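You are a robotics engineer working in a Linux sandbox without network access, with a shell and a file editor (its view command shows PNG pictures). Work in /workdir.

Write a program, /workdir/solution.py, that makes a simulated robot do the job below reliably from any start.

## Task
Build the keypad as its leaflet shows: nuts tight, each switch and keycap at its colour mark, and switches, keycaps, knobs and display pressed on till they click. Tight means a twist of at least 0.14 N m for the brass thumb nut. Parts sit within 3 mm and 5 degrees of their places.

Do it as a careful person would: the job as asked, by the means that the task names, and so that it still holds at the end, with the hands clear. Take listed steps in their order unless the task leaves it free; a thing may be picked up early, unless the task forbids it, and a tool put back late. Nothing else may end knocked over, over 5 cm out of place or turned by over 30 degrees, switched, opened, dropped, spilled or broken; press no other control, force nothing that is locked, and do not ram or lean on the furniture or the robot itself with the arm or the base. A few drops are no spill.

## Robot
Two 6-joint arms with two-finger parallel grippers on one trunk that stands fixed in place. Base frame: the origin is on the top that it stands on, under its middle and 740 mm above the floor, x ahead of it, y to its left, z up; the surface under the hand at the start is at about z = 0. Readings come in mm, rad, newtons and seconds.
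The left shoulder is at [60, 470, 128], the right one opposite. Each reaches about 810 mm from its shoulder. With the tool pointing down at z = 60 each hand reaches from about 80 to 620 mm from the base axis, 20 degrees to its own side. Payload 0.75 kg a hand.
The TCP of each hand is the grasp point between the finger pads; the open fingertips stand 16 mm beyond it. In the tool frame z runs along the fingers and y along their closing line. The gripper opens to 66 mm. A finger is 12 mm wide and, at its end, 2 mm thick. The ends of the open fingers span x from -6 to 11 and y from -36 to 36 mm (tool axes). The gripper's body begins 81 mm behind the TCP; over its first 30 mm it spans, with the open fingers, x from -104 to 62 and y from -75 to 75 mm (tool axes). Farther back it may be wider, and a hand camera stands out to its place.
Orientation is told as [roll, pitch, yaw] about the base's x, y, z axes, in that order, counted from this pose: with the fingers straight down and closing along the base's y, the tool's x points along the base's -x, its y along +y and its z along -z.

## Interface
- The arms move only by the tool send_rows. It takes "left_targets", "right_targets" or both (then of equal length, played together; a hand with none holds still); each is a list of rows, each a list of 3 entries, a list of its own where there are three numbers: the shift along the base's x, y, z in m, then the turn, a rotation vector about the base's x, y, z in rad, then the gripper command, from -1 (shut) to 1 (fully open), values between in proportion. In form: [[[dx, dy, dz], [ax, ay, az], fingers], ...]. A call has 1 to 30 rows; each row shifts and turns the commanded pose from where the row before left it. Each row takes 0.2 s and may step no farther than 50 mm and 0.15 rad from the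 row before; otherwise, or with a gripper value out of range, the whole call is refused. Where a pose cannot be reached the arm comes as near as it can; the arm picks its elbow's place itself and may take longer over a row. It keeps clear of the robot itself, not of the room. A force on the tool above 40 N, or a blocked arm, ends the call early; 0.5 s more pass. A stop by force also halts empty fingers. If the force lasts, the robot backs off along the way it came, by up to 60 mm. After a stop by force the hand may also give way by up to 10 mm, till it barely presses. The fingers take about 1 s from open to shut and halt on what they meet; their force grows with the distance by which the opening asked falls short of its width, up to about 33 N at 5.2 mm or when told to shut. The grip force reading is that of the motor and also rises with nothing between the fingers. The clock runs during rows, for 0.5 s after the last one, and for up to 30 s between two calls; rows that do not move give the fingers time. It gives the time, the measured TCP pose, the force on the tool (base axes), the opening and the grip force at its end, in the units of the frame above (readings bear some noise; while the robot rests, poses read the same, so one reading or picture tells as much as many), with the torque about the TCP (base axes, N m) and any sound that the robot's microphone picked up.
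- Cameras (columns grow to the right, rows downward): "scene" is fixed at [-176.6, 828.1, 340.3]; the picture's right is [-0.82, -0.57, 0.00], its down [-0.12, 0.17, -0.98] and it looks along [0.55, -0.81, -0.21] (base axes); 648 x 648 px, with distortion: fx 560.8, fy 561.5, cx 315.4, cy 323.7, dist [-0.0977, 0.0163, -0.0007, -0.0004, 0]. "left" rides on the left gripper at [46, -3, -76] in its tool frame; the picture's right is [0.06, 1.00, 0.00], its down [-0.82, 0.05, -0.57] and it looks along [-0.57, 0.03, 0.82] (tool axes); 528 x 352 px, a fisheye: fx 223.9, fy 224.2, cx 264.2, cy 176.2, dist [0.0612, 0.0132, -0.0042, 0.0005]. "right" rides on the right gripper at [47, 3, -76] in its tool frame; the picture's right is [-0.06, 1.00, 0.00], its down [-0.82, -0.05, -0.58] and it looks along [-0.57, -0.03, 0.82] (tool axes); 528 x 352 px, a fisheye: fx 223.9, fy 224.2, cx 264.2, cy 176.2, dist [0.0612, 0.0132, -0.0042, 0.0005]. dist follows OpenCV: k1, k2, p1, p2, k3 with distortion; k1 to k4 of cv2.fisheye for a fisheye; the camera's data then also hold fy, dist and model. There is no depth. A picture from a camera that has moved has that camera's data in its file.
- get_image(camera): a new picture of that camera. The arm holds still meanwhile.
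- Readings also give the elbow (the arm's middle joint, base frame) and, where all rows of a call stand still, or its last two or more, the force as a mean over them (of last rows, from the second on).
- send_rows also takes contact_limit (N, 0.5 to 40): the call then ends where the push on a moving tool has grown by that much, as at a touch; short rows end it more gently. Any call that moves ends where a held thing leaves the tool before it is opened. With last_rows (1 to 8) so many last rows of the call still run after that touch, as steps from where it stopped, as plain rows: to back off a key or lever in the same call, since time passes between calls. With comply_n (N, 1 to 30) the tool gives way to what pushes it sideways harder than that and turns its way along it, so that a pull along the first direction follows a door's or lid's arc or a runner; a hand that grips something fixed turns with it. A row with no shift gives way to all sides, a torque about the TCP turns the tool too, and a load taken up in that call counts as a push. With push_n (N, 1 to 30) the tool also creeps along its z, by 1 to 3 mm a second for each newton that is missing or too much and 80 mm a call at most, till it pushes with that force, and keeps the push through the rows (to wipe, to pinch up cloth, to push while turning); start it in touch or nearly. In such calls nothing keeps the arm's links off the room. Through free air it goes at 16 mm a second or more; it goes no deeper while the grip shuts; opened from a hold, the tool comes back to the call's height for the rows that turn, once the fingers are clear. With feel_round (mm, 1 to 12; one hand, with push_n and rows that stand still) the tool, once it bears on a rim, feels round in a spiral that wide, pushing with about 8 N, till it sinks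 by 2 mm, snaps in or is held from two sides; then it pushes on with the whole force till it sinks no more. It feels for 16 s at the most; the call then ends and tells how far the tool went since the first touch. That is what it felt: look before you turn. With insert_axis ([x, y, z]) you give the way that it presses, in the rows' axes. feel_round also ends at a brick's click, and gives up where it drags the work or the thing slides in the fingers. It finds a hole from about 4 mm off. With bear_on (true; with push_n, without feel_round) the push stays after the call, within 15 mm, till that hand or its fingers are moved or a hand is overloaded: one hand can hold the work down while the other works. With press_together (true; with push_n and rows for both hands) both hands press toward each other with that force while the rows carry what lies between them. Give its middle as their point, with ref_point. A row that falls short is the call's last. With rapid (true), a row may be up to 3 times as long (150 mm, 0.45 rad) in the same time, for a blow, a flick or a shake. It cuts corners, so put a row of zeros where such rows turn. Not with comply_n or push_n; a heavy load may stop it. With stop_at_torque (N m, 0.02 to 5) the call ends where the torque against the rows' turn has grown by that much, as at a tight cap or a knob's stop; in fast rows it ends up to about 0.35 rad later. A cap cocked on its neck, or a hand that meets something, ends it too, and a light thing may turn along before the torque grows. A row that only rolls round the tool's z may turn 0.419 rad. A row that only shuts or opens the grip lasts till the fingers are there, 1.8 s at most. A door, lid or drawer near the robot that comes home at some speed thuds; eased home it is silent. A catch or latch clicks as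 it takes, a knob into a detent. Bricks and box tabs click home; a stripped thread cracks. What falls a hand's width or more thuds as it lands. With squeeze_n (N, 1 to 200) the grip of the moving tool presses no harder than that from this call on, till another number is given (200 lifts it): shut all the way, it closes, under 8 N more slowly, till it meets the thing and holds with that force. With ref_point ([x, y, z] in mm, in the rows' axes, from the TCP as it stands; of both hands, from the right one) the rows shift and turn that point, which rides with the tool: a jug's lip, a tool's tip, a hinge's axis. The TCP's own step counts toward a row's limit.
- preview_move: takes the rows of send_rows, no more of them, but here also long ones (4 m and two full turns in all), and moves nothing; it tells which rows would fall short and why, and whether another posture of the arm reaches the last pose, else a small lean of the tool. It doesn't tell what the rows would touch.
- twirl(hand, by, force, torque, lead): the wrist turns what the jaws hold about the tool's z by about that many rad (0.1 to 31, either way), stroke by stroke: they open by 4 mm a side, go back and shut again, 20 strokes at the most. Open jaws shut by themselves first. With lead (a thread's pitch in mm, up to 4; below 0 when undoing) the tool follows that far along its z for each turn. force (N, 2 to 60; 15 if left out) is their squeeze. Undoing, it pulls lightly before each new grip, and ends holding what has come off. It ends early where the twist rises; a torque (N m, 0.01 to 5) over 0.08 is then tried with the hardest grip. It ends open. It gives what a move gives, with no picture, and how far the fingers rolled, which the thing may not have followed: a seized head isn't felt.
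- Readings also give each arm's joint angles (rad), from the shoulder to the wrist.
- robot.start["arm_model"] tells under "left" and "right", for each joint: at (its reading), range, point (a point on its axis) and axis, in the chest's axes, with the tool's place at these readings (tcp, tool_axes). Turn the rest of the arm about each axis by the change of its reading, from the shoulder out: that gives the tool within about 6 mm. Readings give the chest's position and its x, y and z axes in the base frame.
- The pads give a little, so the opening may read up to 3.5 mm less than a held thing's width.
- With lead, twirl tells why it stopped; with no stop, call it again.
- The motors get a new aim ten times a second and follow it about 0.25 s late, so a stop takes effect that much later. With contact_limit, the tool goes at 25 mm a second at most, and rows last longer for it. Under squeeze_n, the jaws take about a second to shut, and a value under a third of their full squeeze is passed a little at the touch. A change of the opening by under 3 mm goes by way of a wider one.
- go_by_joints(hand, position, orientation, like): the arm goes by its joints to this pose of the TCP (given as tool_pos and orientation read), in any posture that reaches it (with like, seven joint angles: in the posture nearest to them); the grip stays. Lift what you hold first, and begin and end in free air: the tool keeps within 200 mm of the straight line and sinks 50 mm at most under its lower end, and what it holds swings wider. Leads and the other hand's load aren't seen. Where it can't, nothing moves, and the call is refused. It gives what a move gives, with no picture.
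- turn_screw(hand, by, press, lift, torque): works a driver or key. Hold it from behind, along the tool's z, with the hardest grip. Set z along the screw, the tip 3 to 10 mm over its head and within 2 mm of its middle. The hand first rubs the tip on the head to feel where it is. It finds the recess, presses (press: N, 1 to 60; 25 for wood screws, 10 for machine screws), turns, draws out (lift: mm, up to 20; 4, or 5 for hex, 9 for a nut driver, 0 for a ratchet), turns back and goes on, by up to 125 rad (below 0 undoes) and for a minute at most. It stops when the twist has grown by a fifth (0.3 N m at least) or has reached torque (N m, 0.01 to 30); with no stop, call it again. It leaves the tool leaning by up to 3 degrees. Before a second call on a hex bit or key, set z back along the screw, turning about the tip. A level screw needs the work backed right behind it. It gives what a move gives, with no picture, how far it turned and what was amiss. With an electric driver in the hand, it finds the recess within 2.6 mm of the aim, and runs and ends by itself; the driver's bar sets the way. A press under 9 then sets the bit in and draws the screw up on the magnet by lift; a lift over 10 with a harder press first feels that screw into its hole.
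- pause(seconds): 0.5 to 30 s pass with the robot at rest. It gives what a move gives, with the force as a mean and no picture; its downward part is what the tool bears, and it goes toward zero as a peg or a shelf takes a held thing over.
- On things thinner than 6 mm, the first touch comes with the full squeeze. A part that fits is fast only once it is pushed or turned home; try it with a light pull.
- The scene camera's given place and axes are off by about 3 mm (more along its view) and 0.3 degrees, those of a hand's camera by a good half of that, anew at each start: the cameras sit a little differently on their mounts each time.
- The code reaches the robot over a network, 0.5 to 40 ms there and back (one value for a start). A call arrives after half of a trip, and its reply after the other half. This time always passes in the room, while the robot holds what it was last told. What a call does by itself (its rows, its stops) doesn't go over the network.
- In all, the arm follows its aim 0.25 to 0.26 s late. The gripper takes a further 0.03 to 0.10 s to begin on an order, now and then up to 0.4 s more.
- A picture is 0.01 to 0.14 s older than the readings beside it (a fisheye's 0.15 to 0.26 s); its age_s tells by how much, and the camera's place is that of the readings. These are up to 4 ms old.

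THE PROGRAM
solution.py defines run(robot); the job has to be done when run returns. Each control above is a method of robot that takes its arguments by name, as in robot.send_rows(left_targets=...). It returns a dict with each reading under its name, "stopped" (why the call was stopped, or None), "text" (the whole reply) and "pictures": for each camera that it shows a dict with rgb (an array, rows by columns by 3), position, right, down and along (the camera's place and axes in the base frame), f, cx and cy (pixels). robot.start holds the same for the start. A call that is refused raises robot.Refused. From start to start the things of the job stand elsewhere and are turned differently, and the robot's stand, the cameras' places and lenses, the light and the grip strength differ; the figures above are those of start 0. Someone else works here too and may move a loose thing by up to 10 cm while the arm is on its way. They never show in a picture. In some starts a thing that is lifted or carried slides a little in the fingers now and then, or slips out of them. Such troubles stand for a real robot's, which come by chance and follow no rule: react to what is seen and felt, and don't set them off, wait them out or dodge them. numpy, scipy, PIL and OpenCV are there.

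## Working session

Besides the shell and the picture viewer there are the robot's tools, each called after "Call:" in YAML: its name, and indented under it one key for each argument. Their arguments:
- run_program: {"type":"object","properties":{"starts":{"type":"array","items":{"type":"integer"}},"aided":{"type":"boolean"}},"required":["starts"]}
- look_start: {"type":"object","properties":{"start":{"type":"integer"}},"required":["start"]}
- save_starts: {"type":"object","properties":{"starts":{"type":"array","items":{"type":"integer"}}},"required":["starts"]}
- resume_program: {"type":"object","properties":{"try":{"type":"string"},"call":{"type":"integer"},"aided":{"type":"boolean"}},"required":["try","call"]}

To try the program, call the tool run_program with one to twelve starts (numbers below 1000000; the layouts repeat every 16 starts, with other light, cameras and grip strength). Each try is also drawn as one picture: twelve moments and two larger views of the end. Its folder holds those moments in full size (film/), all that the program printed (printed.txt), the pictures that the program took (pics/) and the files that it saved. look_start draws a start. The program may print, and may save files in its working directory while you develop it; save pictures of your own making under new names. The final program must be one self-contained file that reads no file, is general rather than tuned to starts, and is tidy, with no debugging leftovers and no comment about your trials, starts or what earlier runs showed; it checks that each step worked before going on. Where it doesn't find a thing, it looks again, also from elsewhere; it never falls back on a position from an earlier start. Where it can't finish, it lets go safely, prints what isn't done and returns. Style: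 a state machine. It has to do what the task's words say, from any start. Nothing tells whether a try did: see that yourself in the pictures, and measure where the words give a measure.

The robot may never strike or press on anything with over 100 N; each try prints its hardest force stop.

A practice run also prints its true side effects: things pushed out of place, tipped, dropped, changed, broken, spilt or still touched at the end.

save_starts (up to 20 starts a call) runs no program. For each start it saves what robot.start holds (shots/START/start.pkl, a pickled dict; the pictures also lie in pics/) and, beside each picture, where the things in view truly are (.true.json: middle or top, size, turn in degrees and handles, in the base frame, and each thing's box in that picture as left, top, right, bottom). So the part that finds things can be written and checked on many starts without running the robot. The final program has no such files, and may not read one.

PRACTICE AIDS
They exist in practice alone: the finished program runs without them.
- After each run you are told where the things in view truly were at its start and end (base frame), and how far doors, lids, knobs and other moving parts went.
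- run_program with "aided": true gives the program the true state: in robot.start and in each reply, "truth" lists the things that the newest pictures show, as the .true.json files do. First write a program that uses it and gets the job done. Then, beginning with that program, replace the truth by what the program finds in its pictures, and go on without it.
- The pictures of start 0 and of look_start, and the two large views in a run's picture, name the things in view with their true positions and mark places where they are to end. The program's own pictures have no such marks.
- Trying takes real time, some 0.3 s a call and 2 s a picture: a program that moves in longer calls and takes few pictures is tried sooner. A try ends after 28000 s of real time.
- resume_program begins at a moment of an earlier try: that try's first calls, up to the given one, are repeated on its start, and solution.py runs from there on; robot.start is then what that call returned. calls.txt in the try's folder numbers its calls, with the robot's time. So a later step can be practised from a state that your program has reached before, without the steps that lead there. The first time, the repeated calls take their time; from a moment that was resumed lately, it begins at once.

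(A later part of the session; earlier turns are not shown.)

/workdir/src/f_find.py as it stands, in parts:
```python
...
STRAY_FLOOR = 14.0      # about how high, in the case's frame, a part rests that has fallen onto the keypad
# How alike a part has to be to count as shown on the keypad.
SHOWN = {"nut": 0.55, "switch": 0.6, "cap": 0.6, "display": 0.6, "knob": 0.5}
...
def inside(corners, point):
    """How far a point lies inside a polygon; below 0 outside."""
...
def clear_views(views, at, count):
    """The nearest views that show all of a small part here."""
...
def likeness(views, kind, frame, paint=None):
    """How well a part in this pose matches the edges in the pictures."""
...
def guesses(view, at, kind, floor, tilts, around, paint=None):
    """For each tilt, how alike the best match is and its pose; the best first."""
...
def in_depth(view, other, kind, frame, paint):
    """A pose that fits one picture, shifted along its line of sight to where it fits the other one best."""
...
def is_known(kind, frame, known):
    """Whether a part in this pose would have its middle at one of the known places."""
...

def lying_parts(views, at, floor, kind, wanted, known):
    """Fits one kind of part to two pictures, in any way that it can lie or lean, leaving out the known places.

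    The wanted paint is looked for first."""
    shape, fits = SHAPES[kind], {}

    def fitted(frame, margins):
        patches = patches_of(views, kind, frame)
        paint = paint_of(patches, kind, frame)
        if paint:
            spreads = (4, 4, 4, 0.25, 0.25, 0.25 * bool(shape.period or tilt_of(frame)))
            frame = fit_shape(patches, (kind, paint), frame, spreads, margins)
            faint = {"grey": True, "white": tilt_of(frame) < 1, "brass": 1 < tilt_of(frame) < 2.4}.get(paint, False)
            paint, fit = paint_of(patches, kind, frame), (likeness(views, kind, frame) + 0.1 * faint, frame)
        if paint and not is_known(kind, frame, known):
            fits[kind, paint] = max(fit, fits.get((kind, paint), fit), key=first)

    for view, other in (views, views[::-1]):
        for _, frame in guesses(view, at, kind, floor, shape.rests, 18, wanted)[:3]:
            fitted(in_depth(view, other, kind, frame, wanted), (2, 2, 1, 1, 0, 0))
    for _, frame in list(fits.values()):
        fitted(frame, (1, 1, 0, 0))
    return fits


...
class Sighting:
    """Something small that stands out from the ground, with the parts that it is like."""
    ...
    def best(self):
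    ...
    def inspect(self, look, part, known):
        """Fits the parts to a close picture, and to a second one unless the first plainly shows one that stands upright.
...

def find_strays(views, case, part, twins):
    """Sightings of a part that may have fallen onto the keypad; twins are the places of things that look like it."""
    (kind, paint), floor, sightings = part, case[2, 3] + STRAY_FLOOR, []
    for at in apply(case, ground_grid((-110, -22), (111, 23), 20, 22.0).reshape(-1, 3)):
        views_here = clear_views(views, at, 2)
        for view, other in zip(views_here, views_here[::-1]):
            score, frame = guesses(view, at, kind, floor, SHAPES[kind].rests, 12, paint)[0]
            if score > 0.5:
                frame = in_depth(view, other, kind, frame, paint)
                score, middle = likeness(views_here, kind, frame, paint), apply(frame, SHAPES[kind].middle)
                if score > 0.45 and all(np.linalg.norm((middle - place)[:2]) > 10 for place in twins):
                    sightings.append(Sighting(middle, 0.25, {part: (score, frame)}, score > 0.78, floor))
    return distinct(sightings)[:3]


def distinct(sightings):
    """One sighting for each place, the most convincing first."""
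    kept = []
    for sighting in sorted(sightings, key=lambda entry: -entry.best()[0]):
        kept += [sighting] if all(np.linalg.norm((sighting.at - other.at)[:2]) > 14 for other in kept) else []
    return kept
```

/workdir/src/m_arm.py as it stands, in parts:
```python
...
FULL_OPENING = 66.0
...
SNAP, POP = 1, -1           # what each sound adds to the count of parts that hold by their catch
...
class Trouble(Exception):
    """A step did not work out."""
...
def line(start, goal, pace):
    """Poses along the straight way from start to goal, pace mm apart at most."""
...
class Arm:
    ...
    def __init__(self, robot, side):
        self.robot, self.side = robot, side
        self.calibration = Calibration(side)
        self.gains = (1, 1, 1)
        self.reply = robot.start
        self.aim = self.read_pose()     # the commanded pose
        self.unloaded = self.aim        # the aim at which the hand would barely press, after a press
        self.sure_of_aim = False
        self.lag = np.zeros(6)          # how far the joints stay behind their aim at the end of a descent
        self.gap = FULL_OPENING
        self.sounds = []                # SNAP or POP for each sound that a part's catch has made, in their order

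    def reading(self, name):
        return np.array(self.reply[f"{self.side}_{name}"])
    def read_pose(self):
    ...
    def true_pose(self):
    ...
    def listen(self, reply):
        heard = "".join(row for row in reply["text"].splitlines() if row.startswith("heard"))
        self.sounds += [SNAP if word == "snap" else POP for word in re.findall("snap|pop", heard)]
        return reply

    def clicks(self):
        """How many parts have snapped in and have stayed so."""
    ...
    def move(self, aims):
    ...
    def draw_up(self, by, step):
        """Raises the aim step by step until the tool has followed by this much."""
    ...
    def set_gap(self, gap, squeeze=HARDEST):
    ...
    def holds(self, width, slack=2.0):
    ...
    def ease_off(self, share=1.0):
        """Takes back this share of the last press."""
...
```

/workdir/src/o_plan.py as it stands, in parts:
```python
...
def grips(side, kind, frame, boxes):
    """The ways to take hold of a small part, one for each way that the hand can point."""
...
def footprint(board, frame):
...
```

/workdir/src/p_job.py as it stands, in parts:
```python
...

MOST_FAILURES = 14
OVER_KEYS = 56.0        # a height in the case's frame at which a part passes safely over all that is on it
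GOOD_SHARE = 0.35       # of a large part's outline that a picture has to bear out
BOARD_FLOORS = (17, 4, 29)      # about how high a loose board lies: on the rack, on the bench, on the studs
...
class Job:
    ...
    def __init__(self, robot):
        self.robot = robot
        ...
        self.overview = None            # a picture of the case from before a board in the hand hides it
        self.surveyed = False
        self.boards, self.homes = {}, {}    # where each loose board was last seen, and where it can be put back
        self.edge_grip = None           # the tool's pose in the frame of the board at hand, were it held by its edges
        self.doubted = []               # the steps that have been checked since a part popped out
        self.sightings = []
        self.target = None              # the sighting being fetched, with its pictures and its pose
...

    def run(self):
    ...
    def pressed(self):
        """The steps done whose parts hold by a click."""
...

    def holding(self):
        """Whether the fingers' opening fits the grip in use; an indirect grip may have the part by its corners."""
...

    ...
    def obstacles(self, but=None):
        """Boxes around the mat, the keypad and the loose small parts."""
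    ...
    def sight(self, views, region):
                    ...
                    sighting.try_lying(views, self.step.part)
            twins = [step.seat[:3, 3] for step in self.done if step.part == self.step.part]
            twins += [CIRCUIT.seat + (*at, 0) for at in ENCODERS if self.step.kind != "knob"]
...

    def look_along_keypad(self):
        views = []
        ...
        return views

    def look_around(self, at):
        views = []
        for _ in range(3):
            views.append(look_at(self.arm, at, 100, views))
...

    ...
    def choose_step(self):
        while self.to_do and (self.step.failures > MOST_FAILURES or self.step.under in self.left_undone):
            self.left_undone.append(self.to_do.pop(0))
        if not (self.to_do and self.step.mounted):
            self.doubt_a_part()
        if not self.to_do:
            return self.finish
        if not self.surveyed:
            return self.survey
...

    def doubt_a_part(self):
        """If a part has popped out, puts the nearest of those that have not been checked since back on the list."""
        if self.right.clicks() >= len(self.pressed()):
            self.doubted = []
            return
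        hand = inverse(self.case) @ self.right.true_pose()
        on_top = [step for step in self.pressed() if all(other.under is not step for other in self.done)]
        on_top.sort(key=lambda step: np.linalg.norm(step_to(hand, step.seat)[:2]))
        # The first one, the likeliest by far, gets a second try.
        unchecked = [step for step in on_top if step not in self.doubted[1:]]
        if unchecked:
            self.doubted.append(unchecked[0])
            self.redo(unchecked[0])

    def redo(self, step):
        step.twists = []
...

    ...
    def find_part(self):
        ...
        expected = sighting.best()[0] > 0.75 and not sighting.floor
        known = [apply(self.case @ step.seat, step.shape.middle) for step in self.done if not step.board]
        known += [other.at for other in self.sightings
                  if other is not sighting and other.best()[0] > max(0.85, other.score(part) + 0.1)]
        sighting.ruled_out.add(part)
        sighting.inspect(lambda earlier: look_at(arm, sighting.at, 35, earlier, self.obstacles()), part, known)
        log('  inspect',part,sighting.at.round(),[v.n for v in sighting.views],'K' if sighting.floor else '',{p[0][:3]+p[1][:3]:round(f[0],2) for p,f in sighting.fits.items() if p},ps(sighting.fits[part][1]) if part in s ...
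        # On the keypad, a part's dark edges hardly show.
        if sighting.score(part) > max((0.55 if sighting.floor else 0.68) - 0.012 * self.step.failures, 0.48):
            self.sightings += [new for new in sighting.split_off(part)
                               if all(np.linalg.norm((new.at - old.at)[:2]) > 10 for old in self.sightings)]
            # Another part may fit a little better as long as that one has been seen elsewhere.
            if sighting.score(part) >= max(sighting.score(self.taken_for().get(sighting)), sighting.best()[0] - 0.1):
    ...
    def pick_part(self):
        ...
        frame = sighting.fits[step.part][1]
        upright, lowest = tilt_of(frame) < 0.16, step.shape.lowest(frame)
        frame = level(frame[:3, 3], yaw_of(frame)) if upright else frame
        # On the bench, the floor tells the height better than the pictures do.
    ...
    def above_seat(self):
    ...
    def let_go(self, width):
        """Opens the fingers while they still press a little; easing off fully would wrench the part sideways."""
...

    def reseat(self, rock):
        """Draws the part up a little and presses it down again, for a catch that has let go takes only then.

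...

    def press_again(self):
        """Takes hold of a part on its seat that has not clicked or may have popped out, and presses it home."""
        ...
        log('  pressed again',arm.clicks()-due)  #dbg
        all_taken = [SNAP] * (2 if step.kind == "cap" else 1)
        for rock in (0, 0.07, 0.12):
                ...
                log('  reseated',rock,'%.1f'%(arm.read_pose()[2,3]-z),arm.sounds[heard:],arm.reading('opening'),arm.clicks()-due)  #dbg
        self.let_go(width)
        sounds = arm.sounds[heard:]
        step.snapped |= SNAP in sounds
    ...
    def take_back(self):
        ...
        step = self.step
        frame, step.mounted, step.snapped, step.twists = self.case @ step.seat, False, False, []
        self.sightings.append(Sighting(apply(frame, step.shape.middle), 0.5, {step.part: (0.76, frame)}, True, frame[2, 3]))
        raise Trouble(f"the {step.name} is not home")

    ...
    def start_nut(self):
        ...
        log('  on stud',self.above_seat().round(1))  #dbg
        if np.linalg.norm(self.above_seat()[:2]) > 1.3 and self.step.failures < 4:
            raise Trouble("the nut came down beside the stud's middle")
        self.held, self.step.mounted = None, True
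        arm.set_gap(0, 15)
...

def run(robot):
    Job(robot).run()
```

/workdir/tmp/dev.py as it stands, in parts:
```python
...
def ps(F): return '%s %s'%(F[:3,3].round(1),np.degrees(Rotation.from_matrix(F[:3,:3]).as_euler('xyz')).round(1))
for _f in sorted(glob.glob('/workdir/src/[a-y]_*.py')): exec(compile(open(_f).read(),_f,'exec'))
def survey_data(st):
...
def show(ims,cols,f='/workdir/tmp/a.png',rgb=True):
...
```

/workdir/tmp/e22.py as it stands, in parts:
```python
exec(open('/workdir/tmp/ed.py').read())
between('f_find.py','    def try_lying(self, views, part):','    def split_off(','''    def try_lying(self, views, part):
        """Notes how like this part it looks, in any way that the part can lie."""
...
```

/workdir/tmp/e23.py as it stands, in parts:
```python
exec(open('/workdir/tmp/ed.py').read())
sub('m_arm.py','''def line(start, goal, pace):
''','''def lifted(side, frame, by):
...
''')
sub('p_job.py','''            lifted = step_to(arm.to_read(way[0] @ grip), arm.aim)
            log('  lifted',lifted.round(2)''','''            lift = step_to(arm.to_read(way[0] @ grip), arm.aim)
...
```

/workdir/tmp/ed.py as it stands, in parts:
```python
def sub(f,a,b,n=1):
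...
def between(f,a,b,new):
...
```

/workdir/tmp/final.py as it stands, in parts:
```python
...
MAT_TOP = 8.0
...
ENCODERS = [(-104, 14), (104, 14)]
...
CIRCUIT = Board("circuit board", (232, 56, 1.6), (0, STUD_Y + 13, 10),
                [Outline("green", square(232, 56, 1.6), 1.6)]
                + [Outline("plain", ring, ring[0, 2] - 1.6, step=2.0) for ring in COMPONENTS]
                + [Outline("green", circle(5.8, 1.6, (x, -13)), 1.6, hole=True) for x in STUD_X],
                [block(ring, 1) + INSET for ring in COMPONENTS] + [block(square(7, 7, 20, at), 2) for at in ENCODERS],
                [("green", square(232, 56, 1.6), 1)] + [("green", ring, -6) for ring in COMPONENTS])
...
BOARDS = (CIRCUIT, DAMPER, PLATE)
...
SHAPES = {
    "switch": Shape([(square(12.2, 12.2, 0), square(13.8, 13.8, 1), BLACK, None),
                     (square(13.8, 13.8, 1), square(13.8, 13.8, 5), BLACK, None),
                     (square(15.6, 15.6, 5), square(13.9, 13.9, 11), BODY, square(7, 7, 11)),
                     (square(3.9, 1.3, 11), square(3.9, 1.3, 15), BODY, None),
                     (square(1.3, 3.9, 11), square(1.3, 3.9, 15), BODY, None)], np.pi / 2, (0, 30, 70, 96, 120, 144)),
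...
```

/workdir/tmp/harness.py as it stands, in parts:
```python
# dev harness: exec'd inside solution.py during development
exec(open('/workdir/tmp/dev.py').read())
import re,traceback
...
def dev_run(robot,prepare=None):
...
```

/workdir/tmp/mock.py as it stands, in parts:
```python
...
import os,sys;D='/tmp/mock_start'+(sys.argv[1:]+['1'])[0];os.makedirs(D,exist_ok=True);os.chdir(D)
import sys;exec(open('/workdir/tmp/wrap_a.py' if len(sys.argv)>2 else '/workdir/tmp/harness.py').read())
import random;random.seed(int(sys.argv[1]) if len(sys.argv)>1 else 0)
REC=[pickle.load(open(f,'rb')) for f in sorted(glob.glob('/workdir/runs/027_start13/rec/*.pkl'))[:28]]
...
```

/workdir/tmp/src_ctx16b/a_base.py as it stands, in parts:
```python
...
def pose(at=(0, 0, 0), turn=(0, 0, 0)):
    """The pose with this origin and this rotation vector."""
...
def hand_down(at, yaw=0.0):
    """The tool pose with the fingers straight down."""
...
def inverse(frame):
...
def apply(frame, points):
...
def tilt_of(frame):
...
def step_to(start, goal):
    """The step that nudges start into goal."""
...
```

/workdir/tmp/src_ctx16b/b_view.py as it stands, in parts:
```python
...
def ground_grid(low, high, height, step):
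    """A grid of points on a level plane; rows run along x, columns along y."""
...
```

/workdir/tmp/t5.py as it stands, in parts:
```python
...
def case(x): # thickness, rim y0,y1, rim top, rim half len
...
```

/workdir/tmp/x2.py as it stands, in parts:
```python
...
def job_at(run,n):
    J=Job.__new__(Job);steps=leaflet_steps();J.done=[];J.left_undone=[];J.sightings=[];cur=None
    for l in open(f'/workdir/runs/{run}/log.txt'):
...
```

View /workdir/tmp/a.png

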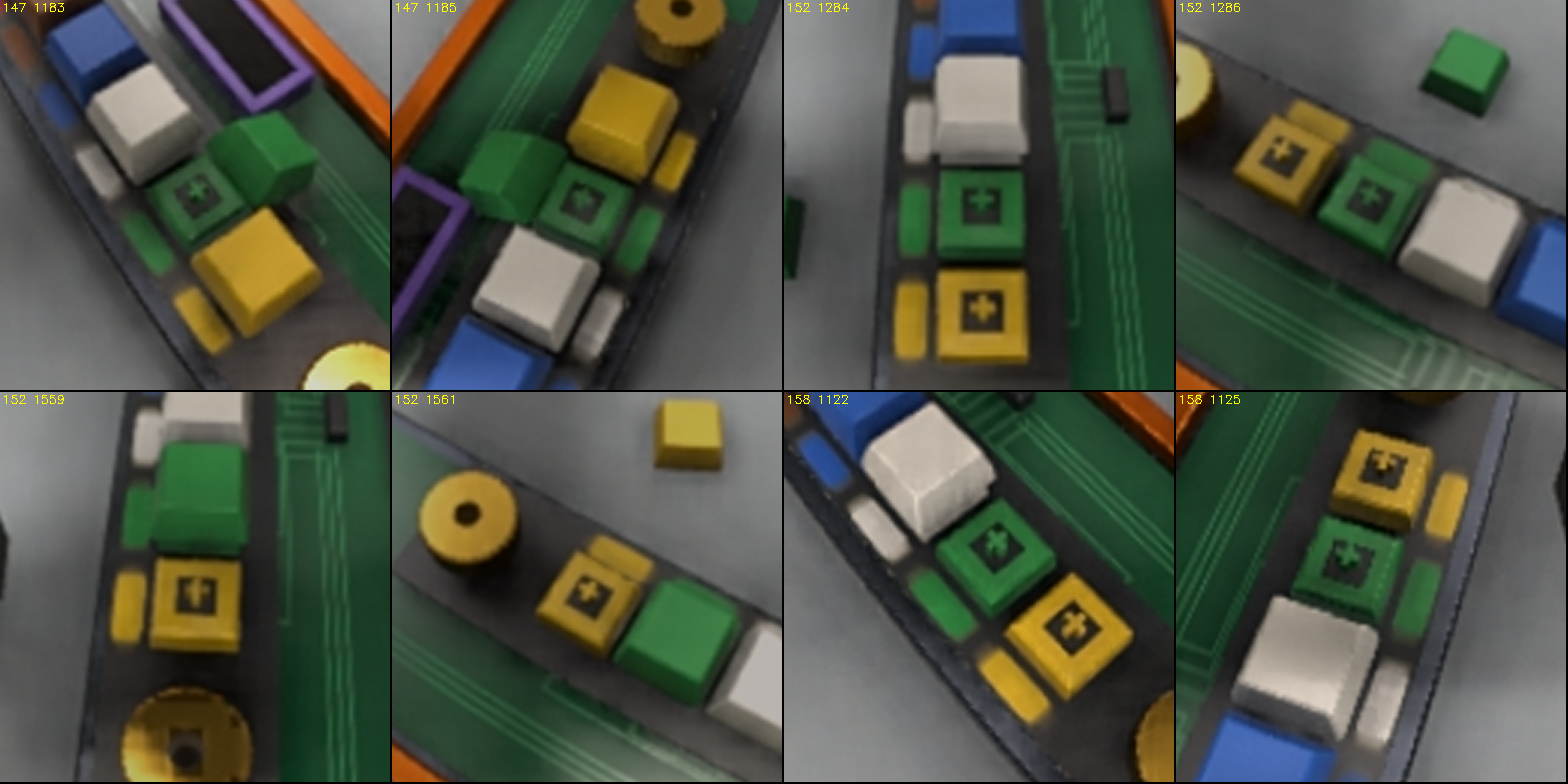

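```bash
cd /workdir; cp -r src tmp/src_ctx17a; cat > tmp/e24.py <<'E'
exec(open('/workdir/tmp/ed.py').read())
# nut
sub('p_job.py','''        if np.linalg.norm(self.above_seat()[:2]) > 1.3 and self.step.failures < 4:
            raise Trouble("the nut came down beside the stud's middle")
''','')
sub('p_job.py','''        upright, lowest = tilt_of(frame) < 0.16, step.shape.lowest(frame)
''','''        if step.kind == "nut" and step.seat is not None and tilt_of(frame) < 0.4:
            step.mounted = np.linalg.norm(step_to(self.case @ step.seat, frame)[:2]) < 2.5
            if step.mounted:    # it may have caught the thread, and the case would come along
                return self.take_nut_anew
        upright, lowest = tilt_of(frame) < 0.16, step.shape.lowest(frame)
''')
# pops
sub('m_arm.py','''in their order
''','''in their order
        self.popped_at = self.aim       # the tool's pose when a part last popped out
''')
sub('m_arm.py','''re.findall("snap|pop", heard)]
''','''re.findall("snap|pop", heard)]
        if "pop" in heard:
            self.popped_at = self.true_pose()
''')
sub('p_job.py','''        self.doubted = []               # the steps that have been checked since a part popped out
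''','''        self.suspects = None            # after a part has popped out, the steps that are still to be checked
''')
between('p_job.py','    def doubt_a_part(self):','    def redo(self, step):','''    def doubt_a_part(self):
        """If a part has popped out, puts one of those near the hand at that time back on the list."""
        if self.right.clicks() >= len(self.pressed()):
            self.suspects = None
        elif self.suspects is None:
            hand = inverse(self.case) @ self.right.popped_at
            on_top = [step for step in self.pressed() if all(other.under is not step for other in self.done)]
            on_top.sort(key=lambda step: np.linalg.norm(step_to(hand, step.seat)[:2]))
            # The nearest one is the likeliest by far, and its catch does not take at every try.
            self.suspects = on_top[:1] * 4 + on_top[1:3] + on_top[:1] * 2
        self.suspects = self.suspects and [step for step in self.suspects if step in self.done]
        if self.suspects:
            self.redo(self.suspects.pop(0))

''')
between('p_job.py','    def reseat(self, rock):','    def press_again(self):','''    def reseat(self):
        """Draws the part up a little and presses it down again, for a catch that has let go takes only then.

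        The switch under a keycap takes only once the keycap has come off it, so that goes higher, held lightly."""
        arm, loaded = self.arm, self.arm.aim
        if self.step.kind == "cap":
            arm.ease_off()
            arm.set_gap(0, 4)
            arm.draw_up(4.5, step=3)
            arm.set_gap(0)
        else:
            arm.draw_up(1.5, step=3)
        arm.move(line(arm.aim, loaded, 2.0) + [loaded] * 3)

''')
between('p_job.py','        all_taken = [SNAP]','        self.let_go(width)\n        sounds','''        if arm.clicks() < due and arm.holds(width, 3):
            z=arm.read_pose()[2,3]  #dbg
            self.reseat()
            log('  reseated','%.1f'%(arm.read_pose()[2,3]-z),arm.sounds[heard:],arm.reading('opening'),arm.clicks()-due)  #dbg
''')
sub('p_job.py','''self.case @ step.seat, False, False, []
''','''self.case @ step.seat, False, False, []
        self.look_around(frame[:3, 3])
''')
sub('p_job.py','''    def look_around(self, at):
        views = []
''','''    def look_around(self, at):
        views, self.arm.gap = [], FULL_OPENING
''')
# plausibility
sub('f_find.py','''def lying_parts(views''','''def burial(at, case, mat):
    """How much lower this point is than the middle of a part can be on the keypad or the mat under it."""
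    tops = [(footprint(board, case @ pose(board.seat)), case[2, 3] + board.seat[2] + board.size[2]) for board in BOARDS]
    return max([0] + [top + 4 - at[2] for corners, top in tops + [(mat, MAT_TOP)] if inside(corners, at) > 1])


def lying_parts(views''')
sub('f_find.py','''    for view, other in (views, views[::-1]):
        for _, frame in guesses(view, at, kind, floor, shape.rests, 18, wanted)[:3]:
''','''    # A neighbour may draw all the guesses of a wide search onto itself.
    searches = [(18, 3), (5, 2)] if any(np.linalg.norm(place - at) < 28 for place in known) else [(18, 3)]
    for (view, other), (around, count) in product((views, views[::-1]), searches):
        for _, frame in guesses(view, at, kind, floor, shape.rests, around, wanted)[:count]:
''')
between('f_find.py','def find_strays(','def distinct(','''def find_strays(views, case, mat, part, known):
    """Sightings of a part that may have fallen onto the keypad, leaving out the known places."""
    (kind, paint), floor, sightings = part, case[2, 3] + STRAY_FLOOR, []
    encoders = [] if kind == "knob" else [apply(case, CIRCUIT.seat + (*at, 0)) for at in ENCODERS]
    for at in apply(case, ground_grid((-110, -22), (111, 23), 20, 22.0).reshape(-1, 3)):
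        views_here = clear_views(views, at, 2)
        for view, other in zip(views_here, views_here[::-1]):
            score, frame = guesses(view, at, kind, floor, SHAPES[kind].rests, 12, paint)[0]
            if score > 0.5:
                frame = in_depth(view, other, kind, frame, paint)
                middle = apply(frame, SHAPES[kind].middle)
                score = likeness(views_here, kind, frame, paint) - BURIAL_COST * burial(middle, case, mat)
                is_other = is_known(kind, frame, known) or any(np.linalg.norm((middle - place)[:2]) < 10 for place in encoders)
                if score > 0.45 and not is_other:
                    sightings.append(Sighting(middle, 0.25, {part: (score, frame)}, score > 0.78, floor))
    return distinct(sightings)[:3]


''')
sub('f_find.py','''# How alike a part has''','''BURIAL_COST = 0.07      # what a likeness loses for each mm that the part would have to be sunk into the ground
# How alike a part has''')
between('p_job.py','            twins = [step.seat','    def look_along_keypad','''            self.sightings += find_strays(views, self.case, self.mat, self.step.part, self.mounted_places())

''')
sub('p_job.py','''    def holding(self):''','''    def mounted_places(self):
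        """The middles of the small parts that are on the keypad by now."""
        return [apply(self.case @ step.seat, step.shape.middle) for step in self.done if not step.board]

    def holding(self):''')
sub('p_job.py','''        known = [apply(self.case @ step.seat, step.shape.middle) for step in self.done if not step.board]
        known += [other.at for other in self.sightings
                  if other is not sighting and other.best()[0] > max(0.85, other.score(part) + 0.1)]
''','''        known = self.mounted_places() + [other.at for other in self.sightings
                                         if other is not sighting and other.best()[0] > max(0.85, other.score(part) + 0.1)]
''')
sub('p_job.py','''        # On the keypad, a part's dark edges hardly show.
        if sighting.score(part) > max((0.55 if sighting.floor else 0.68) - 0.012 * self.step.failures, 0.48):
''','''        # On the keypad, a part's dark edges hardly show.
        least = max((0.55 if sighting.floor else 0.68) - 0.012 * self.step.failures, 0.48)
        least += BURIAL_COST * burial(sighting.middle(part), self.case, self.mat) if part in sighting.fits else 0
        if sighting.score(part) > least:
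''')
# time limit and second pass
sub('p_job.py','''MOST_FAILURES = 14
''','''MOST_FAILURES = 14
LONGEST_JOB = 3500.0    # in seconds
''')
sub('p_job.py','''        self.surveyed = False
''','''        self.surveyed = self.second_round = False
''')
sub('p_job.py','''            self.left_undone.append(self.to_do.pop(0))
''','''            self.left_undone.append(self.to_do.pop(0))
        if not self.to_do and self.left_undone and not self.second_round:
            self.to_do, self.left_undone, self.second_round = self.left_undone, [], True
            for step in self.to_do:
                step.failures = 1
''')
sub('p_job.py','''        if not self.to_do:
            return self.finish
''','''        if not self.to_do or self.arm.reply["time"] > LONGEST_JOB:
            return self.finish
''')
E
cat tmp/ed.py; python3 tmp/e24.py; python3 tmp/build.py; sed -i 's/J.sightings=\[\];cur=None/J.sightings=[];cur=None;J.mat=np.array([(185,-420,0),(485,-420,0),(485,400,0),(185,400,0.)])/' tmp/x2.py; grep -n "def doubt_a_part" -A22 src/p_job.py; grep -n "def press_again" -A30 src/p_job.py;  grep -n "def sight" -A18 src/p_job.py
```

```text
def sub(f,a,b,n=1):
    f='/workdir/src/'+f.replace('.py','')+'.py';s=open(f).read();assert s.count(a)>=1,(f,a);assert n!=1 or s.count(a)==1,(f,a,s.count(a));open(f,'w').write(s.replace(a,b))
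def between(f,a,b,new):
    f='/workdir/src/'+f.replace('.py','')+'.py';s=open(f).read();i=s.index(a);j=s.index(b,i) if b else len(s);open(f,'w').write(s[:i]+new+s[j:])
unused local colour in align_views
unused local usable in align_views
unused local trial_cameras in along
unused local trial_points in along
unused local trial in misses
unused local spreads in locate
unused local seed in locate
unused local roll in locate
unused local group in __init__
unused local ring in clear_views
unused local shape in patches_of
unused local shape in likeness
unused local fingers in rows
unused local camera in look_at
unused local lift in move_case
unused local taken_for in find_part
unused local seat in at_seat
unused globals ['FINGER_CUTS']
unused methods [] unused attributes []
unknown attributes ['SPREADS']
2676 lines; over 125: [524, 644, 1030, 1214, 1692, 1712, 1732, 1838, 2131]
271:    def doubt_a_part(self):
272-        """If a part has popped out, puts one of those near the hand at that time back on the list."""
273-        if self.right.clicks() >= len(self.pressed()):
274-            self.suspects = None
275-        elif self.suspects is None:
276-            hand = inverse(self.case) @ self.right.popped_at
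277-            on_top = [step for step in self.pressed() if all(other.under is not step for other in self.done)]
278-            on_top.sort(key=lambda step: np.linalg.norm(step_to(hand, step.seat)[:2]))
279-            # The nearest one is the likeliest by far, and its catch does not take at every try.
280-            self.suspects = on_top[:1] * 4 + on_top[1:3] + on_top[:1] * 2
281-        self.suspects = self.suspects and [step for step in self.suspects if step in self.done]
282-        if self.suspects:
283-            self.redo(self.suspects.pop(0))
284-
285-    def redo(self, step):
286-        step.twists = []
287-        self.done.remove(step)
288-        self.to_do.insert(0, step)
289-
290-    def plan_case(self):
291-        """Whether the case has to be moved; if so, sets its goal and the next drag toward it."""
292-        for_boards = self.step.board is not None
293-        now = awkwardness(self.case, for_boards, self.mat)
756:    def press_again(self):
757-        """Takes hold of a part on its seat that has not clicked or may have popped out, and presses it home."""
758-        arm, step = self.arm, self.step
759-        width, heard, due = step.shape.size[0], len(arm.sounds), self.clicks_due()
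760-        self.reach_around(14)
761-        arm.set_gap(0)
762-        log('  regrip',arm.reading('opening'),arm.clicks()-due)  #dbg
763-        if not arm.holds(width, 3):
764-            arm.set_gap(width + LETTING_GO)
765-            arm.rise(45)
766-            return self.take_back
767-        arm.press(step.fitting.force + 2, 8, due)
768-        log('  pressed again',arm.clicks()-due)  #dbg
769-        if arm.clicks() < due and arm.holds(width, 3):
770-            z=arm.read_pose()[2,3]  #dbg
771-            self.reseat()
772-            log('  reseated','%.1f'%(arm.read_pose()[2,3]-z),arm.sounds[heard:],arm.reading('opening'),arm.clicks()-due)  #dbg
773-        self.let_go(width)
774-        sounds = arm.sounds[heard:]
775-        step.snapped |= SNAP in sounds
776-        if sum(sounds) < 0 or sounds[-1:] == [POP]:
777-            raise Trouble(f"the {step.name} popped out")
778-        return self.step_done if step.snapped else self.take_back
779-
780-    def take_back(self):
781-        """The part is not home, so it counts as a loose part that lies on the keypad."""
782-        step = self.step
783-        frame, step.mounted, step.snapped, step.twists = self.case @ step.seat, False, False, []
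784-        self.look_around(frame[:3, 3])
785-        self.sightings.append(Sighting(apply(frame, step.shape.middle), 0.5, {step.part: (0.76, frame)}, True, frame[2, 3]))
786-        raise Trouble(f"the {step.name} is not home")
192:    def sight(self, views, region):
193-        """Renews the sightings in a region as far as these pictures show it, the wanted part on the keypad included."""
194-        self.sightings = [old for old in self.sightings if np.any(old.at[:2] < region[0])
195-                          or np.any(old.at[:2] > region[1]) or not clear_views(views, old.at, 1)]
196-        found = find_sightings(views, footprint(CASE, self.case), region)
197-        self.sightings += found
198-        if self.done and not self.step.board:
199-            for sighting in found:
200-                if sighting.best()[0] < 0.92 and sighting.score(self.step.part) < 0.74 and sighting.clearness > 0.15:
201-                    sighting.try_lying(views, self.step.part)
202-            self.sightings += find_strays(views, self.case, self.mat, self.step.part, self.mounted_places())
203-
204-    def look_along_keypad(self):
205-        views = []
206-        for x in (-75, -75, 0, 0, 75, 75):
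207-            views.append(look_at(self.arm, apply(self.case, (x, 0, 20)), 55, views[-1:], self.obstacles()))
208-        return views
209-
210-    def look_around(self, at):
```

```bash
cd /workdir; python3 - <<'E'
exec(open('/workdir/tmp/ed.py').read())
sub('p_job.py','''        self.look_around(frame[:3, 3])
''','''        self.suspects = None
        self.look_around(frame[:3, 3])
''')
E
cat > tmp/x4.py <<'E'
import sys;sys.argv=['x']
exec(open('/workdir/tmp/x2.py').read())
def insp(run,ns,at,part,floor,drop=None):
    J=job_at(run,ns[0]);J.done=[s for s in J.done if s.part!=drop]
    V=[rec(run,n) for n in ns];it=iter(V)
    s=Sighting(np.array(at,float),.5,{},True,floor);t=time.time();s.inspect(lambda e:next(it),part,J.mounted_places())
    print(run,ns,{p[0][:3]+p[1][:3]:round(float(f[0]),2) for p,f in s.fits.items()},(ps(s.fits[part][1]),s.middle(part).round(1),burial(s.middle(part),J.case,J.mat)) if part in s.fits else '','%.1fs'%(time.time()-t))
    if s.score(part)>.55:
        for g in sorted(grips('right',part[0],s.fits[part][1],J.obstacles()),key=first)[:3]: print('   %.2f'%g.cost,g.direct,g.gap,ps(g.part@g.tool@hand_down((0,0,0))))
G=('cap','green')
insp('034_start147',(1183,1185),(331,-43,36),G,23.4,G)
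insp('034_start147',(1183,1185),(340,-29,31),G,23.4,G)
insp('034_start158',(1122,1125),(297,27,22),G,23.4,G)
insp('034_start152',(1284,1286),(274,4,36),G,32,G)
insp('034_start152',(1559,1561),(274,13,37),('cap','yellow'),32,('cap','yellow'))
insp('034_start155',(863,866),(402,-52,36),('switch','yellow'),23.4)
insp('034_start155',(873,875),(317,-35,32),('switch','yellow'),23.4)
insp('034_start144',(1572,1576),(190,-416,12),('cap','white'),None)
insp('034_start145',(848,852),(104,-354,4),('switch','green'),None)
E
(python3 tmp/x4.py > tmp/o1.txt 2>&1 & timeout 560 python3 tmp/x2.py 144,148,155,156 all > tmp/o2.txt 2>&1; wait); cat tmp/o1.txt tmp/o2.txt
```

```text
034_start147 (1183, 1185) {'capgre': 0.77} ('[337.6 -29.4  26.4] [ 33.7   0.6 151.7]', array([338.8, -27.1,  30.4]), 0) 9.6s
   1.86 False 32.4 [340.8 -23.   47.3] [-0.6  3.7 61.7]
   2.35 False 32.4 [339.3 -25.8  49.8] [-0.6 -6.3 61.8]
   3.06 False 32.4 [342.4 -20.   48.2] [-0.6 13.7 61.6]
034_start147 (1183, 1185) {'capgre': 0.77} ('[337.6 -29.4  26.5] [ 33.4   0.5 151.6]', array([338.8, -27.1,  30.5]), 0) 5.5s
   1.80 False 32.4 [340.8 -23.   47.4] [-0.5  3.4 61.5]
   2.34 False 32.4 [339.3 -25.7  47.9] [-0.5 -6.6 61.6]
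   2.99 False 32.4 [342.3 -20.1  48.3] [-0.6 13.4 61.4]
034_start158 (1122, 1125) {'swigre': 0.6}  8.7s
034_start152 (1284, 1286) {'capgre': 0.51} ('[272.    6.3  30.4] [23.  10.2 60. ]', array([274. ,   6. ,  34.7]), 0) 8.6s
034_start152 (1559, 1561) {}  8.1s
034_start155 (863, 866) {}  5.6s
034_start155 (873, 875) {'capyel': 0.42, 'swiyel': 0.79} ('[314.9 -28.9  28.1] [58.7 26.   7.6]', array([317.4, -35.1,  31.6]), 0) 4.2s
   2.74 False 30.6 [326.1 -43.3  47. ] [ 32.  -34.2  78.2]
   2.78 False 30.6 [326.3 -40.1  48.2] [ 29.1 -25.6  84.1]
   2.78 False 30.6 [325.6 -46.4  45.2] [-29.1  25.6 -95.9]
034_start144 (1572, 1576) {'capwhi': 0.7, 'swiwhi': 0.38} ('[ 191.1 -411.9    2.8] [-8.4 -5.8 -0.2]', array([ 190.6, -411.2,    7.5]), np.float64(4.543703711751667)) 2.7s
   4.03 False 40.8 [ 195.6 -405.3   19.2] [-8.6 14.  31.2]
   4.11 False 40.8 [ 193.2 -406.7   21.7] [-8.4  4.1 32.7]
   4.12 False 40.8 [ 195.7 -401.6   17. ] [-6.6 28.3 52.3]
034_start145 (848, 852) {'capgre': 0.88, 'swigre': 1.09} ('[ 104.3 -354.3   -3.7] [-1.7  1.6 46.1]', array([ 104.3, -354. ,    3.8]), 0) 5.2s
   3.64 False 34.8 [ 108.1 -345.5   16.1] [-1.9 21.6 62.6]
   4.60 False 39.0 [ 105.4 -344.8   16.1] [-1.9 21.6 79.8]
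   4.78 False 30.6 [ 113.  -344.3   18.3] [-2.  31.6 45.1]
034_start144 649 brown key switch [ 332. -201.   15.] 0 14s [('1.00', [-3.0, -1.0, 0.0], False), ('0.55', [-95.0, 206.0, 22.0], True), ('0.23', [113.0, 130.0, -3.0], False)]
034_start144 772 green key switch [322. -49.  34.] 7 20s [('1.32', [-4.0, -1.0, -0.0], True), ('0.60', [-86.0, 58.0, 14.0], True), ('0.54', [-65.0, 66.0, 13.0], True)]
034_start144 1286 red keycap [ 281. -152.   13.] 180 13s [('1.20', [-3.0, -1.0, -0.0], False), ('0.26', [112.0, 130.0, -1.0], False), ('0.17', [140.0, -136.0, 2.0], False)]
034_start144 1416 red keycap [ 283. -170.   13.] 0 10s [('1.08', [-4.0, -1.0, -0.0], False), ('0.23', [-109.0, 35.0, -1.0], False), ('-0.01', [137.0, -117.0, 2.0], False)]
034_start144 1530 white keycap [276. -86.  13.] 0 16s [('0.97', [-3.0, -1.0, -0.0], False), ('0.67', [77.0, 63.0, 20.0], True), ('0.27', [83.0, 88.0, -1.0], False)]
034_start144 1559 white keycap [364. -52.  34.] 107 13s [('0.78', [-4.0, -1.0, 0.0], True), ('0.25', [18.0, 38.0, -22.0], False), ('-0.12', [-76.0, -38.0, -18.0], False)]
034_start148 786 green key switch [ 344. -187.   15.] 0 14s [('1.07', [0.0, -7.0, 0.0], False), ('0.56', [25.0, 66.0, 37.0], True), ('0.48', [41.0, 33.0, 9.0], True)]
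034_start148 873 red keycap [258. -72.  13.] 180 9s [('1.27', [3.0, -5.0, -0.0], False), ('0.23', [-52.0, -130.0, -1.0], False), ('-0.41', [34.0, -74.0, -0.0], False)]
034_start148 989 brown keycap [302. -94.  16.] 103 10s [('0.74', [2.0, -6.0, -4.0], False), ('0.71', [-7.0, 40.0, 20.0], True), ('0.52', [47.0, -15.0, 21.0], True)]
034_start155 853 yellow key switch [319. -38.  33.] 62 22s [('0.51', [-40.0, 81.0, 8.0], True), ('0.48', [-1.0, 3.0, -1.0], True)]
034_start155 1164 yellow keycap [265  20  26] -1 16s [('1.41', [-1.0, 3.0, 1.0], True), ('0.55', [133.0, -73.0, 15.0], True), ('0.24', [-130.0, 59.0, -14.0], False)]
034_start156 603 yellow key switch [330. -86.  16.] 96 14s [('0.74', [0.0, -2.0, -4.0], False), ('0.63', [-89.0, 93.0, 22.0], True), ('0.49', [40.0, 24.0, 24.0], True)]
034_start156 802 white keycap [ 327. -340.   13.] 0 3s [('1.06', [-1.0, -2.0, -0.0], False), ('0.69', [130.0, -78.0, -1.0], False), ('0.47', [100.0, -14.0, 2.0], False)]
034_start156 858 green keycap [363 -52  42] -1 12s [('1.40', [-11.0, -4.0, -8.0], True), ('0.57', [-151.0, 74.0, -14.0], True), ('0.54', [27.0, -30.0, -15.0], True)]
```

```bash
cd /workdir; python3 - <<'E'
exec(open('/workdir/tmp/ed.py').read())
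sub('p_job.py','''- 0.012 * self.step.failures, 0.48)
''','''- 0.012 * self.step.failures, 0.6 if part[0] == "cap" else 0.48)
''')
E
cat > tmp/build_dbg.py <<'E'
"""self-contained build with the development log"""
import glob,sys
s=''.join(open(f).read() for f in sorted(glob.glob('/workdir/src/[a-y]_*.py')))
h=open('/workdir/tmp/harness.py').read().replace("exec(open('/workdir/tmp/dev.py').read())","import pickle,sys,time,os\nnp.set_printoptions(precision=2,suppress=True,linewidth=200)")
h=h[:h.index('import random')]
open(sys.argv[1],'w').write(s+'\n'+h+'\ndef run(robot):\n    dev_run(robot)\n')
E
python3 tmp/build_dbg.py tmp/dbg.py; cat tmp/mock.py
```

```text
# smoke test of the state machine with a kinematic fake robot; perception runs but its results are overridden
import os,sys;D='/tmp/mock_start'+(sys.argv[1:]+['1'])[0];os.makedirs(D,exist_ok=True);os.chdir(D)
import sys;exec(open('/workdir/tmp/wrap_a.py' if len(sys.argv)>2 else '/workdir/tmp/harness.py').read())
import random;random.seed(int(sys.argv[1]) if len(sys.argv)>1 else 0)
REC=[pickle.load(open(f,'rb')) for f in sorted(glob.glob('/workdir/runs/027_start13/rec/*.pkl'))[:28]]
class Fake:
    class Refused(Exception): pass
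    def __init__(s):
        s.p={'left':hand_down((395,471,212)),'right':hand_down((327,-300,220))};s.g={'left':66,'right':66};s.t=0;s.k=0;s.f=0;s.start=s.rep()
    def rep(s,text='',stopped=None):
        r=dict(time=s.t,text=text,stopped=stopped)
        for h,P in s.p.items():
            r.update({h+'_tool_pos':P[:3,3],h+'_orientation':Rotation.from_matrix((P@hand_down((0,0,0)))[:3,:3]).as_euler('xyz'),h+'_opening':s.g[h],h+'_finger_force':0,h+'_contact_force':[0,0,s.f],h+'_torque':[0,0,random.choice([0,.05,.3])],h+'_joint angles':[0]*7})
        return r
    def send_rows(s,left_targets=None,right_targets=None,**k):
        h='left' if left_targets else 'right';R=left_targets or right_targets;assert len(R)<=30;stopped=None;text=''
        for d,a,g in R:
            assert np.linalg.norm(d)<=.0501,d;assert np.linalg.norm(a)<=.42,a
            s.p[h]=nudged(s.p[h],np.r_[np.array(d)*1000,a]);s.g[h]=(g+1)*33;s.t+=.2
        s.t+=.5;st=J.robot.tag.split()[0] if J.robot.tag else ''
        if s.g[h]==0 and J.to_do: s.g[h]=4.2 if st=='move_case' else 19 if 'nut' in J.robot.tag else (J.grip.width-1 if J.step.board else J.step.shape.size[0 if J.step.kind=='display' else 1]-1) if J.grip else 0
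        if st.startswith("press") and random.random()<.1: text="heard: snap"
        if st.startswith("align") and random.random()<.02: text="heard: pop"
        if k.get('stop_at_torque') and random.random()<.3 or k.get('feel_round'): stopped='x'
        if J.held is not None and random.random()<.04: stopped='the held thing left the tool';s.g[h]=0
        return s.rep(text,stopped)
    def go_by_joints(s,hand,position,orientation,like):
        P=hand_down(position);P[:3,:3]=Rotation.from_euler('xyz',orientation).as_matrix()@P[:3,:3];s.p[hand]=P;return s.rep()
    def preview_move(s,**k): return dict(text='every row is in reach')
    def get_image(s,camera):
        if s.k<28: p=REC[s.k]['pic']
        else:
            C=s.p[camera]@MOUNTS[camera];p=dict(REC[20]['pic'],position=C[:3,3],right=C[:3,0],down=C[:3,1],along=C[:3,2])
        s.k+=1;return dict(text='',pictures={camera:p})
def _look(a):
    v=View(a.listen(a.robot.get_image(camera=a.side))['pictures'][a.side],a.calibration,66.,a.gains);v.n=a.robot.n;return v
Arm.look=_look
F=Fake();J=None
def late(): return F.k>28
_fo=follow_outlines
def follow_outlines(v,b,f,sp,r=(3,)):
    if not late(): return _fo(v,b,f,sp,r)
    _fo(v,b,f,sp,(2,));return f,np.array([.9,.9 if random.random()>.1 else .1])
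_sb=search_board
search_board=lambda v,b,fl,reg: _sb(v,b,fl,reg) if not late() else (1,J.boards.get(b,J.case))
_fs=fit_shape
def fit_shape(p,part,f,sp,m=(1,),prior=None):
    if not late(): return _fs(p,part,f,sp,m)
    _fs(p,part,f,sp,(0,));return f
_m=Matcher.match
Matcher.match=lambda s,f:_m(s,f) if not late() else (.9 if random.random()>.1 else .2,f)
_insp=Sighting.inspect
def insp(s,look,part,m):
    old=s.fits;_insp(s,look,part,m);s.take({part:(.9,old[part][1] if part in old else level(np.r_[s.at[:2],8]))})
Sighting.inspect=insp
_fd=Arm.feel_down
Arm.feel_down=lambda s,d,ease=1:_fd(s,d*.55) or True
_st=find_strays;CALLS=[0]
def find_strays(*a):
    CALLS[0]+=1;return _st(*a) if CALLS[0]<2 else []
_find=find_sightings
find_sightings=lambda v,fp,reg:_find(v,fp,reg) if not late() else [Sighting(np.array([300,-200,14.]),.5,{J.step.part:(.9,level((300,-200,8)))})]
J=Job(Spy(F));keep=('red',)
if len(sys.argv)>2: experiment(J);J.to_do=[s for s in J.to_do if s.board or s.part[1] in ('white','yellow')];CAP=1500
else: J.to_do=[s for s in J.to_do if s.board or s.kind in('nut','knob','display') or s.part[1] in keep]
J.run();log('END',F.t)
```

```bash
cd /workdir; (timeout 400 python3 tmp/mock.py 1 > /dev/null 2>&1 & timeout 400 python3 tmp/mock.py 2 >/dev/null 2>&1; wait); for s in 1 2; do grep -A12 Traceback /tmp/mock_start$s/log.txt | head -30; grep -c . /tmp/mock_start$s/log.txt; grep -E "^(DONE|END)" /tmp/mock_start$s/log.txt | tr '\n' ';' | cut -c1-900; echo; cut -d' ' -f1 /tmp/mock_start$s/log.txt | sort | uniq -c | tr '\n' ' ' | sed 's/  */ /g'; echo; done
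```

```text
482
DONE circuit board failures 2;DONE damper failures 0;DONE switch plate failures 2;DONE brass nut failures 0;DONE brass nut failures 0;DONE red switch failures 13;DONE red cap failures 0;DONE purple display failures 0;DONE grey knob failures 0;DONE grey knob failures 1;END 1171.900000000098;

 338 10 DONE 1 END 14 TROUBLE 15 align_part 3 check_board 16 check_hold 2 check_part 1 clear_way 5 find_board 11 find_part 1 finish 5 lay_board 1 lose_part 1 move_case 5 pick_board 11 pick_part 13 press_part 2 put_board_back 14 recover 2 run_nut_down 4 set_part_down 2 start_nut 1 survey 2 take_nut_anew 2 tighten_nut 
604
DONE circuit board failures 0;DONE damper failures 4;DONE switch plate failures 0;DONE brass nut failures 1;DONE brass nut failures 5;DONE red switch failures 2;DONE red switch failures 2;DONE red cap failures 2;DONE purple display failures 7;DONE grey knob failures 1;DONE grey knob failures 2;END 1564.000000000156;

 418 11 DONE 1 END 22 TROUBLE 19 align_part 3 check_board 19 check_hold 8 check_part 1 clear_way 4 find_board 12 find_part 1 finish 4 lay_board 2 lose_part 1 move_case 4 pick_board 12 pick_part 1 press_again 13 press_part 3 put_board_back 22 recover 4 run_nut_down 1 set_part_down 4 start_nut 1 survey 1 take_back 6 take_nut_anew 6 tighten_nut 
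```

```bash
cd /workdir; python3 tmp/build_dbg.py solution.py && python3 -c "import ast;ast.parse(open('solution.py').read())" && grep -n "open(" solution.py; cp -r src tmp/src_ctx17b; df -h /workdir | tail -1
```

```text
2727:LOG=open('log.txt','w')
2745:    os.makedirs('rec',exist_ok=True);pickle.dump(d,open('rec/%04d.pkl'%a.robot.n,'wb'))
/dev/vda        252G   12G   70G  15% /
```

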